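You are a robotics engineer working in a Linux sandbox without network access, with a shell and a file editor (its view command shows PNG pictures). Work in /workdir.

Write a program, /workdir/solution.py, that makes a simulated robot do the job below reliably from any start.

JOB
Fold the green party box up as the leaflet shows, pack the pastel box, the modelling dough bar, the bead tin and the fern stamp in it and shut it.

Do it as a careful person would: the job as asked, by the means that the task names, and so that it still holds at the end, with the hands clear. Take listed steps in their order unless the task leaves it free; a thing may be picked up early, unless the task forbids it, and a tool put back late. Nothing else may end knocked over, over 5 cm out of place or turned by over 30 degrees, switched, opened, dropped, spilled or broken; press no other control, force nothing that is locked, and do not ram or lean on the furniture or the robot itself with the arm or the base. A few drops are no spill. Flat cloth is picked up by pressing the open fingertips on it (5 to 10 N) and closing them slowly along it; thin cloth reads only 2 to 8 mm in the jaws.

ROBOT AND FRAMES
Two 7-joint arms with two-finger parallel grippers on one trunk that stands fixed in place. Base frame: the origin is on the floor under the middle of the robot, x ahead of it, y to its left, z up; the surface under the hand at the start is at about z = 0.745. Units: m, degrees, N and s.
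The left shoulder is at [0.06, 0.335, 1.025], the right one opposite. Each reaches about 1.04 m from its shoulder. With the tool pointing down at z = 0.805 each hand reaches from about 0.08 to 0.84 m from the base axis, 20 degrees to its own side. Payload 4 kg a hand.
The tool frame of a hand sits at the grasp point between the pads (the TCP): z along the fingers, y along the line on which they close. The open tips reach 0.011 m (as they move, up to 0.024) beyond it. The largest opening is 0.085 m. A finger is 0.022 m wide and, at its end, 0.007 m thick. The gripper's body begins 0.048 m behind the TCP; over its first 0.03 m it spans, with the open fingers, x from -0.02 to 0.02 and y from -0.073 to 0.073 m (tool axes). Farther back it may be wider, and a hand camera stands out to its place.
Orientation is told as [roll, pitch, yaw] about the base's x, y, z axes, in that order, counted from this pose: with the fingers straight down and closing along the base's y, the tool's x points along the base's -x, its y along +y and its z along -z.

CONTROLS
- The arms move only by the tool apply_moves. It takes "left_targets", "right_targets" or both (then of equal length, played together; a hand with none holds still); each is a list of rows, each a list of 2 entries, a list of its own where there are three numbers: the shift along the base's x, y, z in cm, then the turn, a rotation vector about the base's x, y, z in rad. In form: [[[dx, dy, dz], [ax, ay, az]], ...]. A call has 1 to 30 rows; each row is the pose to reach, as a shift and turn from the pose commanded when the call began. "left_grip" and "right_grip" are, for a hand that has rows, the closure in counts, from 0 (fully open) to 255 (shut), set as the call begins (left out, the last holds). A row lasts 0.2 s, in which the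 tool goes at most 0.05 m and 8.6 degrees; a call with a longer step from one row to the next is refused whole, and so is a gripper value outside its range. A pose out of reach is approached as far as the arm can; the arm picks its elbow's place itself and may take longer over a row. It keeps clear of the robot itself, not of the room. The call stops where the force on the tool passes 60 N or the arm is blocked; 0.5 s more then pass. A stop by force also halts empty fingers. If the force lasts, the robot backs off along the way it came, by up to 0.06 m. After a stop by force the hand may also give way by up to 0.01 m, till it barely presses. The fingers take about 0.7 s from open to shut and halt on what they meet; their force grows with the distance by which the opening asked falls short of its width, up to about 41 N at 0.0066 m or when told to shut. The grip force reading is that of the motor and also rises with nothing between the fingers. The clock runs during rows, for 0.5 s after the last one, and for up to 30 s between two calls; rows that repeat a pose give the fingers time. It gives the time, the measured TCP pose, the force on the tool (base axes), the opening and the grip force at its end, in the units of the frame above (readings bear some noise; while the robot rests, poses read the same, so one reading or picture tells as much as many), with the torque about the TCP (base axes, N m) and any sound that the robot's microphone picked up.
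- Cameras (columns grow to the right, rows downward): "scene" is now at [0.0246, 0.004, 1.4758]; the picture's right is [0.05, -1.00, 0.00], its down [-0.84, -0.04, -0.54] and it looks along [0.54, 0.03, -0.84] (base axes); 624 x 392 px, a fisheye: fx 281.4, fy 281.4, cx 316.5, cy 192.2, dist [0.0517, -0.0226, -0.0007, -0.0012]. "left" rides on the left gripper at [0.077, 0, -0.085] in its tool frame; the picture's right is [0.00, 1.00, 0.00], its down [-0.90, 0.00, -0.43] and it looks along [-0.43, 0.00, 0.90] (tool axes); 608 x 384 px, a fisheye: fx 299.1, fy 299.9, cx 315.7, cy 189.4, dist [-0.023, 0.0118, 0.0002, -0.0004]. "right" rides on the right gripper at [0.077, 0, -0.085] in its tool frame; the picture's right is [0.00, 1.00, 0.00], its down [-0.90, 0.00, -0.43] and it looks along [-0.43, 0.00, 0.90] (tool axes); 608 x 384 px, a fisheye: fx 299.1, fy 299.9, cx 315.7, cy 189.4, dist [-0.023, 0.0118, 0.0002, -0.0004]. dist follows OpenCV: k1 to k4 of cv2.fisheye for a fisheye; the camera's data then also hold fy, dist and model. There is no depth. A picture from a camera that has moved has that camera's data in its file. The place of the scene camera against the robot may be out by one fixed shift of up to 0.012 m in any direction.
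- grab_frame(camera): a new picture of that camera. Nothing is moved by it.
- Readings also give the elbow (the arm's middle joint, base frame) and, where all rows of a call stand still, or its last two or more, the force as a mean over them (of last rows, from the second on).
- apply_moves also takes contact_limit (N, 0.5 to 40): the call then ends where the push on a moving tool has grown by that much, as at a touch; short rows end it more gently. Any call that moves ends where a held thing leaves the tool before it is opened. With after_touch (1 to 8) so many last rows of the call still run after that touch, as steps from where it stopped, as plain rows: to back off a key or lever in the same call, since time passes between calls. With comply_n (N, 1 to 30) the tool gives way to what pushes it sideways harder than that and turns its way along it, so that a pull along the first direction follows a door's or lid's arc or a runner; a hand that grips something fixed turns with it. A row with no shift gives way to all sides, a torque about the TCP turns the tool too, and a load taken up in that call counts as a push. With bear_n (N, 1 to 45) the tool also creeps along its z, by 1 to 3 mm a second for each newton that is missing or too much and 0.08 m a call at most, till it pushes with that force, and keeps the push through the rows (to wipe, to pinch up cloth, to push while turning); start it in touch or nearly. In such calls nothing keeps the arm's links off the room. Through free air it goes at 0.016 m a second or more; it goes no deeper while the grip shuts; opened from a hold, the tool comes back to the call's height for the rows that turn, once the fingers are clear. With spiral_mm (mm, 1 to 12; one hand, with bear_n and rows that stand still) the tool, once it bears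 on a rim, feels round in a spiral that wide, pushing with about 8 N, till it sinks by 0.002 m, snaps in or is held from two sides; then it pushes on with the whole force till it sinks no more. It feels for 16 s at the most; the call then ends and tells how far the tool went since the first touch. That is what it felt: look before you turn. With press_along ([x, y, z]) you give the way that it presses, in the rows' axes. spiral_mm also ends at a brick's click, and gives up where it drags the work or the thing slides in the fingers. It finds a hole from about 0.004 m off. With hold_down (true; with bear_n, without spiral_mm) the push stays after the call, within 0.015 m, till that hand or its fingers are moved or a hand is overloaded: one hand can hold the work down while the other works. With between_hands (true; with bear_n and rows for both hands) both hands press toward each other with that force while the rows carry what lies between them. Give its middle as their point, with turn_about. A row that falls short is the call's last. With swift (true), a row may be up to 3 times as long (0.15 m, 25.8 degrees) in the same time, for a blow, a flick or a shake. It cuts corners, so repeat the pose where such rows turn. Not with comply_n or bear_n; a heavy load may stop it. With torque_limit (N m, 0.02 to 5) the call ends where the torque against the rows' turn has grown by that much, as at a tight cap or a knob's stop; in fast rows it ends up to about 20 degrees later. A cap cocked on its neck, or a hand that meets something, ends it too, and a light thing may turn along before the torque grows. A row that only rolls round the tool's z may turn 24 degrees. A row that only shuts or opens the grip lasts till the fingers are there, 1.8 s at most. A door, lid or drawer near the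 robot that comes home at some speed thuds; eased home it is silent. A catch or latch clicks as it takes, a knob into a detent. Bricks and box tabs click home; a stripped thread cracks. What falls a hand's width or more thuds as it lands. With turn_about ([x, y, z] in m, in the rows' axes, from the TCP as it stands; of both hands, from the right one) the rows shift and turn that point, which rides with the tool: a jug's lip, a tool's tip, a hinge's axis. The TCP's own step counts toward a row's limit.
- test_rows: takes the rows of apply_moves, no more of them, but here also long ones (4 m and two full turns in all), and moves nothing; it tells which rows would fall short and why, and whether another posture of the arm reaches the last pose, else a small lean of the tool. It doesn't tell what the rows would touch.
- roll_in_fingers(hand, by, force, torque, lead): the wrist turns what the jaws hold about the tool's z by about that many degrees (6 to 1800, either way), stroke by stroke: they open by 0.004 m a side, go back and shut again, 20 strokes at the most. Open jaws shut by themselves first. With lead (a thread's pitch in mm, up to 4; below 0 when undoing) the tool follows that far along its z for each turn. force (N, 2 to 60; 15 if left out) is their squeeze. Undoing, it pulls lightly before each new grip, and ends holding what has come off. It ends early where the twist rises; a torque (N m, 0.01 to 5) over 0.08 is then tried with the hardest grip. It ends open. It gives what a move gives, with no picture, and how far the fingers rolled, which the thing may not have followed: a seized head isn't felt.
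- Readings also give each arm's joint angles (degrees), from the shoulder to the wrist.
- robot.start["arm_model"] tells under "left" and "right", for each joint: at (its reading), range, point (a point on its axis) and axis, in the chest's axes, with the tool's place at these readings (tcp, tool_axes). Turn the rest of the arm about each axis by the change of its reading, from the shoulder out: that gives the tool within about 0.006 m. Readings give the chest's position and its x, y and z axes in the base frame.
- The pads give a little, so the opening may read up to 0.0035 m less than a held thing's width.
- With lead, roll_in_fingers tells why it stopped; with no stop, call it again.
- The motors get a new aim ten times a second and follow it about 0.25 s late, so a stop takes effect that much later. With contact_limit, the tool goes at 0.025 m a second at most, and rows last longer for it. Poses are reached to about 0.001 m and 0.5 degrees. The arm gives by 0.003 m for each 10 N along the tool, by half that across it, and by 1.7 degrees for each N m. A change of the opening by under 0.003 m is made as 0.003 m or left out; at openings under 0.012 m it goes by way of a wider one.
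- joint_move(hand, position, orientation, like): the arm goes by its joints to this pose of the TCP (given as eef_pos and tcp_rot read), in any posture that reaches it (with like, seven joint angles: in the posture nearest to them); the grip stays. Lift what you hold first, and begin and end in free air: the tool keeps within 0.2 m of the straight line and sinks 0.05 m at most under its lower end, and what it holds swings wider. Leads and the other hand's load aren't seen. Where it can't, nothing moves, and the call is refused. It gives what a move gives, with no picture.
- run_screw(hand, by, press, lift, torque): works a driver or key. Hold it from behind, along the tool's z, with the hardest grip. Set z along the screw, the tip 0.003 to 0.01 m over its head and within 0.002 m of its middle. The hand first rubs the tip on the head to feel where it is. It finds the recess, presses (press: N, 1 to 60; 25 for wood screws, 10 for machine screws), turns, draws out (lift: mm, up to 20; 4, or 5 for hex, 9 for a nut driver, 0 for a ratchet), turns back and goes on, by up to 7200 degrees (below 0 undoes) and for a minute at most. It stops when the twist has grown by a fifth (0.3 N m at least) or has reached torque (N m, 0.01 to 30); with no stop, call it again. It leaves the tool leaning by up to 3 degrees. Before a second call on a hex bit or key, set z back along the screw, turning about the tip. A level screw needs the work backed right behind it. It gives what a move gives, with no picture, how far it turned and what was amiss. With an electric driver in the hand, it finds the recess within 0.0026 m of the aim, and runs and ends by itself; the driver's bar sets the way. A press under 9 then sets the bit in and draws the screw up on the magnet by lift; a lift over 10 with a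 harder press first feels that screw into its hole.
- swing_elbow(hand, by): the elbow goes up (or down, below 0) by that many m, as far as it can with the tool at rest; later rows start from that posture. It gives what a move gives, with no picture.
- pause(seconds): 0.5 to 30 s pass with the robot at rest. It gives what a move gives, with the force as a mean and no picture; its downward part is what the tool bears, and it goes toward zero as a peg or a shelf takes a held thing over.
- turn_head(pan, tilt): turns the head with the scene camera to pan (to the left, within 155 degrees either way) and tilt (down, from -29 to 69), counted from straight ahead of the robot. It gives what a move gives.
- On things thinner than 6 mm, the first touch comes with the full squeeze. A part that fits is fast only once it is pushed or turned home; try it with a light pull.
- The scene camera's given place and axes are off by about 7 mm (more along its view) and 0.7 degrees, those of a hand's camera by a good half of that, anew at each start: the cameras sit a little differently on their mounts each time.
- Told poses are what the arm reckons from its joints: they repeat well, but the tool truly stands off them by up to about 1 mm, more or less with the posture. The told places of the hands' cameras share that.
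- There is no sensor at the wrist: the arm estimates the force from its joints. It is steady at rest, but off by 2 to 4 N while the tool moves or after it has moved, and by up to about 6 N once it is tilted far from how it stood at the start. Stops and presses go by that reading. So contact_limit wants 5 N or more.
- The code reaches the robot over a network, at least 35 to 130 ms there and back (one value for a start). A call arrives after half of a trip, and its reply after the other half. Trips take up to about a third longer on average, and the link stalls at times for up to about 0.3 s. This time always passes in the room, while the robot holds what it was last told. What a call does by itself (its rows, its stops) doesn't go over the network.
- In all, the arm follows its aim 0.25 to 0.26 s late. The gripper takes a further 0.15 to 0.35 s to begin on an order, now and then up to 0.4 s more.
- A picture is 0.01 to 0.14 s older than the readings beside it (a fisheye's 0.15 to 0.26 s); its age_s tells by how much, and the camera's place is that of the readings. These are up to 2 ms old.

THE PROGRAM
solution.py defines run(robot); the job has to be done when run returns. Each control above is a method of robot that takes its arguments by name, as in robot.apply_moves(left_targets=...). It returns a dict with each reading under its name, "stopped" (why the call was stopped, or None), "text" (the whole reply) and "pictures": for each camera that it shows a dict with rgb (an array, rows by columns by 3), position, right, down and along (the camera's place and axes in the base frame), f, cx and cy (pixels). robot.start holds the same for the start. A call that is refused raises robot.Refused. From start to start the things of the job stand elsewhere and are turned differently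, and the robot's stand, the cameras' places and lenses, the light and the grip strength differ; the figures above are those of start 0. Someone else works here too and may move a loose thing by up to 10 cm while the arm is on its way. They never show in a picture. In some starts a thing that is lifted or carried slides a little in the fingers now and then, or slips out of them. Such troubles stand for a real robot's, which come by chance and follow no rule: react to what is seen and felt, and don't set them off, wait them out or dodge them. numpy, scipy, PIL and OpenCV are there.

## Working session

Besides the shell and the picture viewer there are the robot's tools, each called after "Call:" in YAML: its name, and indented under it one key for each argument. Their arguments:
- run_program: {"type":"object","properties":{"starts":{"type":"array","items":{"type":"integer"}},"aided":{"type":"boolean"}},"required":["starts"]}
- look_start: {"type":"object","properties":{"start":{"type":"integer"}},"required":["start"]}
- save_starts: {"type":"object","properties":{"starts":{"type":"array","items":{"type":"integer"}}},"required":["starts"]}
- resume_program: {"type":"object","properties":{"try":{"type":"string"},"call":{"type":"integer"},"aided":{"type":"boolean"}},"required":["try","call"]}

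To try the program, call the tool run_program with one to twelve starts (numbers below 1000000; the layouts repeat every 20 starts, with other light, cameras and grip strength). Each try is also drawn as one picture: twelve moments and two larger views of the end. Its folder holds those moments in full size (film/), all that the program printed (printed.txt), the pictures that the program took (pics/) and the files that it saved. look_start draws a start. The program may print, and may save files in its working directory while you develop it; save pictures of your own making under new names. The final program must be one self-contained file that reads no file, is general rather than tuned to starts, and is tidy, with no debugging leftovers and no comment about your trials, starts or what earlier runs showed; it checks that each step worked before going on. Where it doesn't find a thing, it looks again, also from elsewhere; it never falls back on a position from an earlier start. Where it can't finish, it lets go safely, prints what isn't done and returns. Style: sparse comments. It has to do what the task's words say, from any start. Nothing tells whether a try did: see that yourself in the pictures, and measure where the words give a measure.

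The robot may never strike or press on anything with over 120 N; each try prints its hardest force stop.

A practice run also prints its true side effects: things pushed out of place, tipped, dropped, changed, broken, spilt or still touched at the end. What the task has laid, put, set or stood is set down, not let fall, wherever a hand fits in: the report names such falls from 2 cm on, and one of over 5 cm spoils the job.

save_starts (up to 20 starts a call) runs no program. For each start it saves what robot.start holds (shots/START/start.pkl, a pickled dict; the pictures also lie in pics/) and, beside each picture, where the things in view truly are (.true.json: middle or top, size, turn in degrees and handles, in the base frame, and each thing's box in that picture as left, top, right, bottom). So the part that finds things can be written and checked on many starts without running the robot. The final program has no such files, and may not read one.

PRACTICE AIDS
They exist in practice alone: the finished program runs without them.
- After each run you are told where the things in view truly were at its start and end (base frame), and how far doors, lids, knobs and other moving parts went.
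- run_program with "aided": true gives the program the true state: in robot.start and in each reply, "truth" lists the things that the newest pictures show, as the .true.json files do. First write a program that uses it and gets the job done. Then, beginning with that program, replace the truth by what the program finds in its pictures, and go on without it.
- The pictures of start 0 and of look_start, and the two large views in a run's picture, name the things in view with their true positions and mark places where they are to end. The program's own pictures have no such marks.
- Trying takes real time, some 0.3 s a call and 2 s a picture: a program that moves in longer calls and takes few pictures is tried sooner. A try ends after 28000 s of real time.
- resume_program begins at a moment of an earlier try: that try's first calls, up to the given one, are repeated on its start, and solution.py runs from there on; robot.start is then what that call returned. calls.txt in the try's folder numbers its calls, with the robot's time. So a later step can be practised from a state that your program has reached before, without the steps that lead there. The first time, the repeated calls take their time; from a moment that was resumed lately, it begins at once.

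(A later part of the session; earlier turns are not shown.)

```bash
cd /workdir; cat dev/p3_arms.py dev/p4_plan.py dev/p5_base.py
```

```text
def posture(hand, pose, swivel):
    """Joint angles for a TCP pose with the elbow swung outward by `swivel`, and the wrist's distance."""
    (point, turn), k = pose, -SIDE[hand]
    upper, fore = 420.8, 314.4
    line = point - 309.5 * turn[:, 2] - [60, 335 * k, 1025 - TABLE]
    distance = np.linalg.norm(line)
    line, n = line / distance, np.clip(distance, upper - fore + 1, upper + fore - 0.1)
    out = np.cross([0, 0, k], line)
    out /= np.linalg.norm(out)
    elbow = np.cross(line, out) * k * cos(swivel) + out * sin(swivel)
    c = (upper ** 2 + n ** 2 - fore ** 2) / (2 * upper * n)
    y, z = np.cross(elbow, line), line * c + elbow * np.sqrt(1 - c * c)
    arm = np.column_stack([np.cross(y, z), y, z])
    bend = np.degrees(np.arccos((n ** 2 - upper ** 2 - fore ** 2) / (2 * upper * fore)))
    wrist = (arm @ rot([0, bend, 0])).T @ turn @ np.diag([-1, -1, 1])
    q1, q2, q3 = Rot.from_matrix(arm).as_euler('ZYZ', degrees=True)
    q5, q6, q7 = Rot.from_matrix(wrist).as_euler('ZYZ', degrees=True)
    return np.array([-k * q1, q2, k * q3, bend, k * q5, q6, k * q7]), distance


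def within_reach(hand, pose, limit=715):
    """The pose, with the wrist tipped toward the shoulder about the fingertips as far as the reach requires."""
    tip, turn = pose[0] + 24 * pose[1][:, 2], pose[1]
    for _ in range(30):
        if posture(hand, (tip - 24 * turn[:, 2], turn), 0)[1] < limit:
            break
        axis = np.cross(turn[:, 2], tip - [60, -335 * SIDE[hand], 1025 - TABLE])
        turn = rot(axis / np.linalg.norm(axis)) @ turn
    return tip - 24 * turn[:, 2], turn


class Arms:
    """Moves the hands to absolute poses (point, rotation)."""

    def __init__(self, robot):
        self.robot, self.reply, self.clicks = robot, robot.start, 0
        self.aim = {hand: self.pose(hand) for hand in SIDE}

    def pose(self, hand):
        turn = Rot.from_euler('xyz', self.reply[hand + '_tcp_rot'], degrees=True).as_matrix()
        return np.array(self.reply[hand + '_eef_pos']) * 1000 - [0, 0, TABLE], turn @ DOWN

    def force(self, hand):
        return np.array(self.reply[hand + '_force'])

    def width(self, hand):
        return self.reply[hand + '_width'] * 1000

    def wait(self, seconds):
        self.reply = self.robot.pause(seconds=seconds)

    def rows(self, hand, way, step):
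        rows, (p0, r0) = [], self.aim[hand]
        for p1, r1 in way:
            turn = rotvec(r1 @ r0.T)
            n = int(np.ceil(max(1, np.linalg.norm(p1 - p0) / step, np.linalg.norm(turn) / 8)))
            rows += [(p0 + (p1 - p0) * i / n, rot(turn * i / n) @ r0) for i in range(1, n + 1)]
            p0, r0 = p1, r1
        return rows

    def go(self, hand, *way, step=40, width=None, **options):
        """Follows the poses at `step` mm a row. Returns whether the hand got to the last one."""
        rows, resumes = self.rows(hand, way, step), 0
        if width is not None:
            options[hand + '_grip'] = int(round(255 * (1 - width / 85)))
        while rows:
            now, rows = rows[:20], rows[20:]
            p0, r0 = self.aim[hand]
            targets = [[((p - p0) / 10).tolist(), np.radians(rotvec(r @ r0.T)).tolist()] for p, r in now]
            self.reply = self.robot.apply_moves(**{hand + '_targets': targets}, **options)
            self.clicks += self.reply['text'].count('click')
            stopped, (p, r) = self.reply['stopped'] or '', self.pose(hand)
            if 'left the tool' in stopped and resumes < 6:
                self.aim[hand], resumes = (p, r), resumes + 1
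                passed = int(np.argmin([np.linalg.norm(q - p) for q, _ in now]))
                rows = self.rows(hand, now[passed:] + rows, step)
                continue
            load = np.linalg.norm(self.force(hand))
            short = np.linalg.norm(p - now[-1][0]) > 5 + 0.9 * load
            if stopped or short or np.linalg.norm(rotvec(r @ now[-1][1].T)) > 3 + 0.1 * load:
                self.aim[hand] = p, r
                return False
            self.aim[hand] = now[-1]
        return True

    def move(self, hand, *way, **options):
        if not self.go(hand, *way, **options):
            raise Trouble(f'the {hand} hand was held up on its way')

    def feel(self, hand, pose, step=4):
        """Goes gently toward a pose till something is touched. Returns how far short of it the hand is."""
        self.go(hand, pose, step=step, contact_limit=8)
        return np.linalg.norm(self.pose(hand)[0] - pose[0])

    def grip(self, hand, width):
        self.go(hand, self.aim[hand], self.aim[hand], width=width)

    def raised(self, hand, by):
        return self.aim[hand][0] + [0, 0, by], self.aim[hand][1]

    def drawn_back(self, hand, by):
        return self.aim[hand][0] - by * self.aim[hand][1][:, 2], self.aim[hand][1]

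    def let_up(self, hand, by):
        """Takes the load off a pressing hand where it stands, and lifts it."""
        point, turn = self.pose(hand)[0], self.aim[hand][1]
        self.go(hand, (point, turn), (point + [0, 0, 13], turn), step=6)
        self.aim[hand] = self.pose(hand)
        self.move(hand, self.raised(hand, by))

    def jump(self, hand, pose, swivel=40):
        """Goes to a pose in free air by the joints, which also sets the elbow."""
        angles = Rot.from_matrix(pose[1] @ DOWN).as_euler('xyz', degrees=True)
        try:
            self.reply = self.robot.joint_move(hand=hand, position=((pose[0] + [0, 0, TABLE]) / 1000).tolist(),
                                               orientation=angles.tolist(), like=posture(hand, pose, swivel)[0].tolist())
        except self.robot.Refused:
            self.swing(hand, pose, swivel)
        self.aim[hand] = self.pose(hand)
        self.move(hand, pose)

    def swing(self, hand, pose, swivel=40, **options):
        """Goes straight to a pose, rolling the way round that keeps the last joint off its stop."""
        (p0, r0), (p1, r1) = self.aim[hand], pose
        axis = np.cross(r0[:, 2], r1[:, 2])
        tilt = axis / (np.linalg.norm(axis) + 1e-9) * np.degrees(np.arccos(np.clip(r0[:, 2] @ r1[:, 2], -1, 1)))
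        roll = rotvec((rot(tilt) @ r0).T @ r1)[2]
        for roll in (roll, roll - np.copysign(360, roll)):
            n = int(np.ceil(max(1, np.linalg.norm(p1 - p0) / 40, (abs(roll) + np.linalg.norm(tilt)) / 8)))
            way = [(p0 + (p1 - p0) * t, rot(tilt * t) @ r0 @ rot([0, 0, roll * t])) for t in np.arange(1, n + 1) / n]
            last = [self.reply[hand + '_joint angles'][6]] + [posture(hand, p, swivel)[0][6] for p in way]
            if np.abs(np.diff(last)).max() < 180:
                break
        self.move(hand, *way, step=41, **options)

    def settle(self, hand, pose, swivel=40):
        """Goes to a pose close by, by the joints if the arm's posture is far from the one wanted."""
        joints = self.reply[hand + '_joint angles']
        if joints[5] < 0:
            self.park(hand)
        if np.abs(posture(hand, pose, swivel)[0] - joints).max() > 25:
            self.jump(hand, pose, swivel)
        else:
            self.move(hand, pose)

    def park(self, hand):
        self.go(hand, within_reach(hand, self.raised(hand, max(0, 280 - self.aim[hand][0][2]))))
        self.jump(hand, WORLD.pose((290, -SIDE[hand] * 620, 300), tool(-SIDE[hand] * 20)))


def spread_out(points, places):
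    """Points of the box frame in the world, for each of many places (x, y, yaw)."""
    points, places = np.asarray(points, float), np.asarray(places, float)[..., None, :]
    c, s = cos(places[..., 2]), sin(places[..., 2])
    return np.stack([places[..., 0] + c * points[:, 0] - s * points[:, 1],
                     places[..., 1] + s * points[:, 0] + c * points[:, 1], 0 * c + points[:, 2]], -1)


def reach_margin(wrists, places):
    """How far the arms stay from full stretch and from their tightest bend for these (hand, wrist point)."""
    shoulders = [(60, -335 * SIDE[hand], 1025 - TABLE) for hand, _ in wrists]
    distance = np.linalg.norm(spread_out([point for _, point in wrists], places) - shoulders, axis=-1)
    return np.minimum(728 - distance, distance - 240).min(-1)


class Stage:
    """What a part of the job needs around the box: free table, table underneath, and the arms' reach."""

    def __init__(self, ideal, free, supported, wrists):
        self.ideal, self.free, self.supported, self.wrists = np.array(ideal), free, supported, wrists

    def cost(self, places, edge, room):
        margins = (room_at(room, spread_out(self.free, places)).min(-1),
                   spread_out(self.supported, places)[..., 0].min(-1) - edge,
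                   reach_margin(self.wrists, places))
        astray = np.linalg.norm((places - self.ideal) * [1, 1, 3], axis=-1)
        return sum(np.maximum(20 - m, 0) ** 2 + 40 * np.maximum(5 - m, 0) ** 2 for m in margins) + 2 * astray

    def best_place(self, edge, room):
        places = np.mgrid[330:580:5, 100:400:8, -115:-50:5].reshape(3, -1).T.astype(float)
        return places[self.cost(places, edge, room).argmin()]


BLANK = np.array([(u, v, 0) for u, v in
                  [corner for panel in PANELS.values() for corner in panel[3]]
                  + [(u, 292) for u in (-30, 0, 30)] + [(k * 224, v) for k in (-1, 1) for v in (-30, 0, 30)]])
TRAY = np.array([(k * 100, v, 0) for k in (-1, 1) for v in (-63, -30, 0, 30, 63)])

FOLDING = Stage(
    (450, 200, -87), np.vstack([BLANK, [(55, 312, 0), (245, 0, 0), (-245, 0, 0)]]),
    [(14, -134, 0), (41, -134, 0), (72, -128, 0), (-232, -12, 0), (232, -12, 0)],
    [('left', (55, 240, 380)), ('left', (55, 145, 470)), ('left', (-371, 118, 283)), ('left', (-118, -108, 306)),
     ('left', (-176, -90, 312)), ('left', (-271, -47, 296)), ('right', (30, -25, 480)), ('right', (352, 125, 415)),
     ('right', (377, 0, 342))])
PACKING = Stage(
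    (430, 170, -90), np.vstack([TRAY, [(170, 63, 0), (150, 0, 0)]]), TRAY,
    [('left', (-160, -62, 337)), ('left', (-444, 117, 325)), ('left', (-478, -40, 341)), ('left', (-248, -10, 337)),
     ('right', (-38, -30, 421)), ('right', (211, 132, 533)), ('right', (449, 57, 335))])


def plan_slide(start, goal, outline, grasp, edge, room):
    """Places along a way from start to goal that passes the other things, with `grasp` on the table and in reach."""
    shifts = np.mgrid[-100:101:20, -100:101:20, -0.5:0.6:0.25].reshape(3, -1).T * [1, 1, goal[2] - start[2]]
    via = (start + goal) / 2 + shifts
    t = np.linspace(0, 1, 9)[1:, None, None]
    ways = np.concatenate([start + (via - start) * t, via + (goal - via) * t])
    tip, turn = grasp
    margins = (room_at(room, spread_out(outline, ways)).min(-1),
               spread_out([tip, (0, 0, 0)], ways)[..., 0].min(-1) - edge - 35,
               reach_margin([('left', tip - 333 * turn[:, 2])], ways))
    costs = sum((np.maximum(20 - margin, 0) ** 2).mean(0) for margin in margins) + 0.2 * np.linalg.norm(shifts, axis=1)
    return costs.min(), ways[:, costs.argmin()]


FACE = (-11, 0, 24)  # the tip of the shut fingers' side that is turned away from the camera
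FINGERTIPS = np.array([(i * x, j * y, z) for x, y, z in ((11, 6.5, 0), (8, 13, -7), (11, 6.5, -34), (8, 13, -34))
                       for i in (-1, 1) for j in (-1, 1)])


def touching(point, normal, turn, corners=FINGERTIPS):
    """Where the fingertips go so that they just touch the plane through `point` from the side of `normal`."""
    return np.array(point, float) - np.array(normal) * (corners @ turn.T @ normal).min()


def facing(hand, lean, lean_v=0):
    """The hand leaning out to its own side, with the camera toward the box."""
    return tool(180 if hand == 'right' else 0, SIDE[hand] * lean, lean_v)


class Bench:
    """Keeps track of the box, and holds and shifts it."""

    def __init__(self, robot):
        self.robot, self.arms, self.state = robot, Arms(robot), new_state()
        self.edge = self.room = self.carried = None

    @property
    def box(self):
        return Frame(self.state['x'], self.state['y'], self.state['yaw'])

    def place(self):
        return np.array([self.state[key] for key in POSE])

    def look(self, *cameras):
        self.arms.wait(0.5)
        return [View(camera, self.robot.grab_frame(camera=camera)['pictures'][camera]) for camera in cameras]

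    def locate(self, *hands):
        """Refits the box's pose and creases to fresh pictures, searching the table if it has been moved."""
        views = self.look('scene', *hands)
        free = {**POSE, **{name: 4 if self.state[name] else 0.01 for name in PANELS if name != 'base'}}
        state, share, _ = fit(views, self.state, free)
        if share < 0.7:
            found = search(views[0], self.state, self.state['yaw'] + np.arange(-60, 61, 4))[1]
            again = fit(views, fit(views[:1], {**self.state, **found}, POSE)[0], free)
            if again[1] > share:
                state, share, _ = again
        if share < 0.4:
            raise Trouble('the box does not look as it should')
        self.state = {key: 0.0 if key in free and not self.state[key] else value for key, value in state.items()}
        return views

    def crease(self, name, angles, *cameras):
        """The least and the greatest of these angles that fresh pictures allow for a crease."""
        return scan(self.look('scene', *cameras), self.state, name, angles)

    def fold_until(self, name, least, hand, step):
        """Repeats a step till the pictures show that the panel stays folded at least that far."""
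        for _ in range(3):
            step()
            low, high = self.crease(name, range(-30, 111, 4), hand)
            if high >= least:
                return
            self.state[name] = (low + high) / 2
            self.locate(hand)
        raise Trouble(f'the {name} panel does not stay folded')

    def viewpoint(self, hand, point, turn):
        self.arms.jump(hand, within_reach(hand, self.box.pose(point, turn)))
        return self.look(hand)

    def find_blank(self):
        for hand in SIDE:
            self.arms.park(hand)
        for pan, tilt in ((6, 58), (20, 52), (-10, 52)):
            self.robot.turn_head(pan=pan, tilt=tilt)
            scene = self.look('scene')
            match, found = search(scene[0], self.state, range(-180, 180, 4))
            if match > 0.6:
                self.state = fit(scene, {**self.state, **found}, POSE)[0]
                return scene
        raise Trouble('the box was not found')

    def calibrate(self, hand, stations):
        """Works out how the hand's camera and the scene camera sit, from views of the flat blank."""
        for _ in range(3):
            scene = self.look('scene')
            views = [view for point, turn in stations for view in self.viewpoint(hand, point, turn)]
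            state = fit(views, self.state, POSE, (25, 15, 10, 6))[0]
            state, share, _ = fit(views, state, {**POSE, **mounting(hand)})
            shift = scene[0].axes @ [state['x'] - self.state['x'], state['y'] - self.state['y'], 0]
            state.update({('scene', 3 + i): state['scene', 3 + i] + shift[i] for i in range(3)})
            state, scene_share, _ = fit(scene, state, mounting('scene'))
            self.arms.park(hand)
            if min(share, scene_share) > 0.85:
                self.state = state
                return
            self.find_blank()
        raise Trouble('the cameras do not agree on where the box lies')

    def calibrate_left(self):
        x, y, _ = self.box.world((0, 55, 0))
        local, yaw = self.box.local, self.state['yaw']
        self.calibrate('left', [(local((x + 60 * cos(a), y + 60 * sin(a), z)), tool(a - yaw))
                                for a, z in ((90, 270), (0, 200), (-100, 240))])

    def calibrate_right(self):
        self.calibrate('right', [((110, 50, 190), tool(0, 5)), ((40, -10, 160), tool(FRONT, 15)),
                                 ((60, 40, 220), tool(180, 22))])

    def aside(self, hand, turn, swivel=40, height=150):
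        """Takes the hand to its own side of the box, and turns it there."""
        arms, point = self.arms, (SIDE[hand] * 205, -40, height)
        arms.move(hand, self.box.pose(point, self.box.axes.T @ arms.aim[hand][1]))
        arms.settle(hand, self.box.pose(point, turn), swivel)

    def press(self, hand, point, turn, load, width=85, high=100):
        """Bears on the box with the fingertips till it pushes back with `load` (box frame)."""
        arms, box, part = self.arms, self.box, (0, 0, tip_length(width))
        point, load = np.array(point, float), np.array(load, float)
        arms.move(hand, box.pose((*point[:2], high), turn, part), box.pose(point + [0, 0, 14], turn, part), width=width)
        free = arms.force(hand)
        for i in range(5):
            arms.go(hand, box.pose(point, turn, part), step=4)
            missing = load - (arms.force(hand) - free) @ box.axes
            if missing[2] < 4 and np.linalg.norm(missing[:2]) < 3:
                return
            point -= missing / [2.2, 2.2, 3.2] * (1 if i else np.array([0, 0, 0.6]))
        if missing[2] > load[2] / 2:
            raise Trouble(f'the {hand} hand found nothing to bear on')

    def carry_along(self, way):
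        """Drags the box through these places with the left hand."""
        point, turn = self.arms.aim['left']
        point, turn = self.box.local(point), self.box.axes.T @ turn
        self.state.update(zip(POSE, way[-1]))
        return self.arms.go('left', *(Frame(*place).pose(point, turn, (0, 0, 0)) for place in way), step=7)

    def better_place(self, stage, scene):
        """A place for the box that suits the stage, or None if it is as good where it is."""
        self.edge, self.room = survey_table(scene, self.state)
        goal = stage.best_place(self.edge, self.room)
        now, best = stage.cost(np.array([self.place(), goal]), self.edge, self.room)
        goal[2] = self.state['yaw'] + wrap(goal[2] - self.state['yaw'])
        return goal if now > 1.3 * best + 90 else None

    def drag_blank(self, way, point, turn):
        """The blank lags and twists under the fingertips, so it is watched on the way and taken anew as needed."""
        arms, pressing = self.arms, False
        for part in (*np.split(way, 4), way[-1:], way[-1:]):
            if not pressing:
                self.press('left', point, turn, (0, 0, 28), high=40)
            pressing = self.carry_along(part)
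            self.locate()
            if np.abs((self.place() - way[-1]) * [1, 1, 2]).max() < 3:
                break
            if not pressing or abs(rotvec(self.box.axes @ turn @ arms.aim['left'][1].T)[2]) > 12:
                arms.let_up('left', 10)
                pressing = False
        arms.let_up('left', 40)

    def lay_blank_ready(self):
        for _ in range(4):
            goal = self.better_place(FOLDING, self.locate()[0])
            if goal is None:
                return
            grasps = [((k * 128, 0, 0), tool(0)) for k in (-1, 1)]
            (_, way), (point, turn) = min(
                ((plan_slide(self.place(), goal, BLANK, grasp, self.edge, self.room), grasp) for grasp in grasps),
                key=lambda plan: plan[0][0])
            self.arms.jump('left', within_reach('left', self.box.pose(np.add(point, (0, 0, 150)), turn)))
            self.locate('left')
            self.drag_blank(way, point, turn)
            self.arms.park('left')
```

```bash
cd /workdir; cat dev/p6_fold.py
```

```text
PRISING = (0, 2, 4, 7, 10, 14, 18, 22)
ELBOW = {'left': 75, 'right': 60}  # swivels that keep the wrists bent while they work on the tray


class Folding(Bench):
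    """Turns the blank into the open tray."""

    def pad(self, camera, hinge, out, lean=6):
        """Poses (distance from the hinge, height) for the pad of the half-open hand that faces the hinge."""
        hinge, out, box = np.array(hinge, float), np.array(out, float), self.box
        turn = tool(camera, *(out * lean))
        part = (0, np.sign(turn[:2, 1] @ out) * 21, tip_length(42))
        return lambda r, z: box.pose((*(hinge + out * r), z), turn, part)

    def bite(self, hand, pad, length, push):
        """Pushes a pad on the cut edge of a flat panel. Returns poses by angle that lift it by friction."""
        arms, origin = self.arms, pad(0, 0)[0]
        out = pad(1, 0)[0] - origin
        arms.move(hand, pad(length + 7, 50), pad(length + 7, 10), width=42)
        arms.go(hand, pad(length + 7, -1), step=4)
        floor, free = (arms.pose(hand)[0] - origin)[2], arms.force(hand)
        arms.go(hand, pad(length + 7, floor - 1.2))
        r = length - push / 1.8 - 1
        for _ in range(3):
            arms.go(hand, pad(r, floor - 1.2), step=2.5)
            depth, missing = length - r, push - (arms.force(hand) - free) @ out
            if missing < 1.5:
                break
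            r -= min(missing / 1.6, 5)
        edge = (arms.pose(hand)[0] - origin) @ out
        depth += edge - length
        return lambda t: pad((edge - depth) * cos(t), floor - 0.5 + (edge - depth / 2) * sin(t))

    def hold_back_wall(self):
        arms, turn = self.arms, tool(BACK, 0, 12)
        for _ in range(3):
            expected = self.place()
            arms.jump('left', self.box.pose((-30, 90, 170), turn))
            arms.jump('right', self.box.pose((30, -125, 130), tool(180)))
            self.press('left', (-30, 90, 0), turn, (0, 3, 35))
            self.locate('right')
            if np.abs(self.place() - expected).max() < 9:
                return
            arms.let_up('left', 110)
            for hand in SIDE:
                arms.park(hand)
            self.lay_blank_ready()
        raise Trouble('the blank does not stay in its place')

    def crease_back(self):
        """Breaks the back wall's crease first, as the lid's would give way before it."""
        arms = self.arms
        for push in (11, 13, 16):
            self.hold_back_wall()
            pad = self.pad(180, (30, 61.5), (0, -1))
            arc = self.bite('right', pad, 181, push)
            arms.go('right', *map(arc, (0, 1, 2, 3.5, 5, 7, 9, 12, 15, 18, 22, *range(26, 67, 5))), step=16)
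            arms.wait(2)
            arms.go('right', *map(arc, range(60, 14, -5)), pad(195, 45), pad(200, 130), step=20)
            arms.let_up('left', 60)
            self.press('left', (-15, 14, 0), tool(BACK, 0, 8), (0, 6, 42), high=70)
            self.state['back'] = np.mean(self.crease('back', range(0, 41, 2), 'left'))
            if self.state['back'] > 10:
                return
            self.locate()
            self.state['back'] = 0
            arms.let_up('left', 110)
        raise Trouble('the back wall could not be creased')

    def crease_front(self):
        arms, hand = self.arms, 'right'
        for push in (19, 22, 25):
            self.locate(hand)
            pad = self.pad(180, (25, -61.5), (0, -1), lean=8)
            arc = self.bite(hand, pad, 58, push)
            arms.go(hand, *map(arc, (*PRISING, 27, 32, 38, 44, 50, 56)), step=12)
            arms.go(hand, *map(arc, (48, 40, 32)), pad(68, 25), pad(75, 70), step=12)
            self.state['front'] = np.mean(self.crease('front', range(0, 51, 2), hand))
            if self.state['front'] > 12:
                self.locate(hand)
                return
            self.state['front'] = 0
        raise Trouble('the front wall could not be lifted')

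    def raise_front(self):
        arms, hand, box, turn = self.arms, 'right', self.box, tool(FRONT, 15, -20)
        at = lambda v, z: box.pose((72, v, z), turn, FACE)
        arc = lambda t, r: at(-61.5 - r * cos(t) - HALF * sin(t), r * sin(t) + HALF)
        arms.move(hand, at(-135, 70), width=0)
        arms.move(hand, at(-127, 9), step=20)
        arms.move(hand, at(-114, 9), at(-108, 13), at(-101, 22), *(arc(t, 46) for t in (50, 60, 75, 90)),
                  *(arc(t, 47) for t in (100, 112, 123, 135)), step=6)
        # Folded card springs back, so each crease is bent well past square and held there.
        arms.go(hand, *(arc(t, 49) for t in (140, 145, 151, 156)), step=4)
        arms.wait(12)
        arms.move(hand, *(arc(t, 46) for t in (140, 120, 105, 90, 75)), at(-100, 50), at(-110, 130), step=10)
        self.state.update({'front': 91, 'left front ear': -20, 'right front ear': -20})

    def hold_side_panel(self, hand):
        k = SIDE[hand]
        turn = tool(90 - k * 60, k * 10)
        self.aside(hand, turn, ELBOW[hand] - 30)
        self.press(hand, (k * 190, 0, 0), turn, (0, 0, 38), high=130)

    def raise_back(self):
        arms, hand, box, length, start = self.arms, 'left', self.box, 230.3, self.state['back']
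        at = lambda v, z, lean=0, part=FACE: within_reach(hand, box.pose((55, v, z), tool(BACK, 0, lean), part), 722)
        arc = lambda t, r, lean: at(61.5 + r * cos(t) + HALF * sin(t), r * sin(t) + HALF, lean)
        leaning = lambda t: np.interp(t, [50, 88, 103, 123], [0, 12, 18, 35])
        edge = lambda t: at(61.5 + (length - np.interp(t - start, [5, 20], [3, 1])) * cos(t), length * sin(t),
                            leaning(t), (-11, 0, 24 - min(length * sin(t), 25)))
        behind, z = 67.5 + length * cos(start - 6), length * sin(start)
        arms.move(hand, at(120, max(170, z + 60)), at(behind, z + 45), at(behind, max(1, z - 35)), width=0)
        arms.move(hand, *map(edge, np.linspace(start - 3, 88, 18)),
                  *(arc(t, 202, leaning(t)) for t in range(88, 124, 5)), step=18)
        # Only a fingertip that stands steeply on the card slides over the creases without catching.
        arms.move(hand, arc(123, 100, 35), step=18)
        arms.move(hand, arc(123, 44, 35), arc(128, 47, 15), arc(135, 48, 5), step=8)
        arms.go(hand, *(arc(t, 50, 5) for t in (140, 145, 151, 156)), step=4)
        arms.wait(12)
        arms.move(hand, *(arc(t, 48, max(5, 120 - t)) for t in range(145, 84, -10)), at(125, 110, 20), step=12)
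        arms.move(hand, box.pose((-60, 150, 130), tool(BACK, 0, 10)), box.pose((-205, 130, 150), tool(BACK)))
        self.state.update({'back': 90, 'lid': 1, 'left back ear': -25, 'right back ear': -25})

    def fold_ear(self, hand, end, furthest):
        """Sweeps an ear inward with the shut fingers; `end` is 1 at the back and -1 at the front."""
        k, box = SIDE[hand], self.box

        def at(t, r=48, up=0):
            if end > 0:
                camera, lean_u, lean_v = (np.interp(t, [-40, 0, 55, 90, 120, 165], values) for values in (
                    [15, 15, 10, 10, 10, 10], [36, 36, 36, 30, 20, 12], [0, 0, -5, -11, -17, -26]))
            else:
                camera, lean_u = 10, np.interp(t, [-40, 60], [0, 8])
                lean_v = np.interp(t, [-40, 0, 60, 130, 165], [2, -3, -6, -6, -1])
            turn, normal = tool(FRONT - k * camera, k * lean_u, lean_v), np.array([k * sin(t), end * cos(t), 0])
            point = np.array([k * (95 + r * cos(t)), end * (61.5 - r * sin(t)), 14.5 - 1.5 * end + up])
            return box.pose(touching(point + normal * HALF, normal, turn), turn)

        round_the_tip = [(0, 105, 90), (0, 105, 24), (-22, 95, 22), (-38, 62, 7), (-38,)]
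        way = round_the_tip if end > 0 else [(-45, 50, 90), (-45, 50)]
        self.arms.move(hand, *(at(*stop) for stop in way), width=0, step=30)
        self.arms.move(hand, *map(at, range(-30, 131, 10)), step=10)
        self.arms.go(hand, *map(at, np.linspace(140, furthest, 4)), step=6)
        self.arms.move(hand, *map(at, np.linspace(furthest, 75, 7)), at(68, 62, 5), at(68, 75, 80), step=15)
        self.state[f"{hand} {'back' if end > 0 else 'front'} ear"] = 85

    def fold_ears(self, hand):
        self.aside(hand, tool(FRONT - SIDE[hand] * 15, SIDE[hand] * 15), ELBOW[hand])
        self.locate(hand)
        self.fold_until(hand + ' back ear', 60, hand, lambda: self.fold_ear(hand, 1, 166))
        self.fold_until(hand + ' front ear', 60, hand, lambda: self.fold_ear(hand, -1, 162))

    def square_walls(self):
        """Folding the ears spreads the front and back walls a little; this pushes them upright again."""
        arms, hand, box = self.arms, 'right', self.box
        front = lambda v, z: box.pose((70, v, z), tool(FRONT, 5))
        back = lambda u, v: box.pose((u, v, 135), tool(FRONT - 20, 33))
        arms.move(hand, front(-102, 100), front(-102, 42), step=30)
        arms.move(hand, front(-72.5, 42), step=5)
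        arms.move(hand, front(-95, 45), front(-95, 100), back(170, 0), back(170, 125), back(125, 125), step=30)
        arms.move(hand, back(125, 70), step=10)
        arms.move(hand, back(125, 100), back(175, 100), back(190, 0), step=30)

    def hold_base(self, hand):
        k = SIDE[hand]
        turn = tool(FRONT, k * 10, -10)
        self.aside(hand, turn, 60)
        self.press(hand, (k * 38, 0, 0), turn, (0, 0, 30), width=0)

    def lift_side(self, hand):
        """Prises the flat side panel up and bends it along the base."""
        arms, k, felt = self.arms, SIDE[hand], None
        self.aside(hand, tool(FRONT, k * 6), ELBOW[hand])
        arms.move(hand, self.box.pose((k * 200, 0, 120), tool(FRONT, k * 6)), width=42)
        for extra in (0, 2, 4):
            self.locate(hand)
            pad = self.pad(FRONT, (k * 161, 0), (k, 0))
            arc = self.bite(hand, pad, 60, 10 + extra)
            if felt is None:  # the touch tells better than the pictures where the edge is for this arm
                felt = (arms.pose(hand)[0] - pad(58.7, 0)[0]) @ self.box.axes[:, 0]
                felt *= abs(felt) < 5
            arms.go(hand, *map(arc, (*PRISING, 27, 32, 38, 45, 52)), step=12)
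            self.state.update(zip('xy', self.box.world((felt, 0, 0))))
            pad = self.pad(FRONT, (k * 161, 0), (k, 0))
            arms.go(hand, *map(arc, (46, 40, 34, 28)), pad(68, 27), pad(68, 6), step=15)
            radius = lambda t: np.interp(t, [3, 24], [116.5, 111.5]) - extra
            arc = lambda t: pad(radius(t) * cos(t) + HALF * sin(t) - 62.7, radius(t) * sin(t))
            arms.go(hand, *map(arc, range(3, 86, 4)), step=12)
            arms.go(hand, *map(arc, range(78, 40, -6)), step=15)
            arms.move(hand, pad(29, 125), step=20)
            if np.mean(self.crease(hand + ' wall', range(0, 71, 4), hand)) > 25:
                return
        raise Trouble(f'the {hand} side could not be lifted')

    def roll_side(self, hand):
        """Raises a side wall and rolls its top and inner wall over the ears, ending with a finger on either side."""
        arms, k, box = self.arms, SIDE[hand], self.box

        def finger(u, z, lean, width, which):
            turn = tool(FRONT, k * lean)
            return box.pose((k * u, 0, z), turn, (0, np.sign(turn[0, 1]) * k * which * width / 2, tip_length(width)))

        inner = lambda u, z, lean=35: finger(u, z, lean, 25, -1)
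        arms.move(hand, inner(215, 120, 10), step=20)
        arms.move(hand, inner(222, 110, 20), inner(222, 60, 25), width=25, step=20)
        arms.go(hand, inner(200, 60, 30), inner(170, 78), inner(140, 88), inner(117, 85), inner(102, 82), step=8)
        for u, z in ((92, 79), (84, 73), (80, 65), (79, 58)):
            arms.go(hand, inner(u, z), step=8)
        for z, width, lean in ((40, 25, 30), (35, 30, 20), (27, 34, 10), (20, 38, 4), (11, 40, 2), (11, 30, 1),
                               (11, 24, 0), (11, 18, 0), (11, 13, 0)):
            arms.go(hand, finger(100.3, z, lean, width, 1), width=width, step=4)

    def squeeze_side(self, hand):
        """Squeezes the inner wall upright, stroke by stroke as it drags on the base, and works its tabs down."""
        arms, (level, turn), upright = self.arms, self.arms.aim[hand], 0
        for _ in range(6):
            arms.grip(hand, 0)
            if arms.width(hand) < 12.5 and not arms.clicks:
                upright += 1
                arms.go(hand, (level - [0, 0, 11], turn), step=3)
                arms.go(hand, (np.append(level[:2], arms.pose(hand)[0][2] - 1), turn))
            arms.grip(hand, arms.width(hand) + 7)
            if arms.clicks or upright == 2:
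                break
            arms.go(hand, (level, turn))
        arms.grip(hand, 30)

    def lock_side(self, hand):
        """Presses the rolled wall home. Returns whether its tabs have clicked into the slots."""
        arms, box = self.arms, self.box
        at = lambda z: box.pose((SIDE[hand] * 94, 0, z), tool(FRONT))
        for _ in range(3):
            self.squeeze_side(hand)
            arms.move(hand, arms.raised(hand, 75), step=15)
            arms.move(hand, at(85), width=0)
            arms.move(hand, at(67))
            free = arms.force(hand)[2]
            for z in range(56, 46, -2):
                arms.go(hand, at(z), step=3)
                if arms.force(hand)[2] - free > 19:
                    break
            arms.let_up(hand, 20)
            if arms.clicks:
                return True
            arms.move(hand, at(85), width=40)
            if arms.feel(hand, at(11)) > 10:
                break
        arms.let_up(hand, 120)
        return False

    def fold_side(self, hand):
        for _ in range(2):
            self.lift_side(hand)
            self.arms.clicks = 0
            self.roll_side(hand)
            if self.lock_side(hand):
                self.state.update({f'{hand} {part}': 90 for part in ('wall', 'top', 'inner', 'front ear', 'back ear')})
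                return
        raise Trouble(f'the tabs of the {hand} wall did not click home')

    def fold_tray(self):
        self.crease_back()
        self.crease_front()
        self.fold_until('front', 70, 'right', self.raise_front)
        self.hold_side_panel('right')
        self.arms.let_up('left', 130)
        self.locate('right')
        self.fold_until('back', 70, 'left', self.raise_back)
        if self.crease('lid', range(-20, 91, 5))[0] > 35:
            raise Trouble('the lid has folded over too early')
        self.fold_ears('left')
        self.hold_side_panel('left')
        self.arms.let_up('right', 110)
        self.fold_ears('right')
        self.square_walls()
        for hand in SIDE:
            self.hold_base(OTHER[hand])
            if hand == 'left':
                self.arms.let_up(hand, 110)
            self.fold_side(hand)
            self.arms.let_up(OTHER[hand], 90)
            self.aside(OTHER[hand], tool(FRONT), ELBOW[OTHER[hand]])
```

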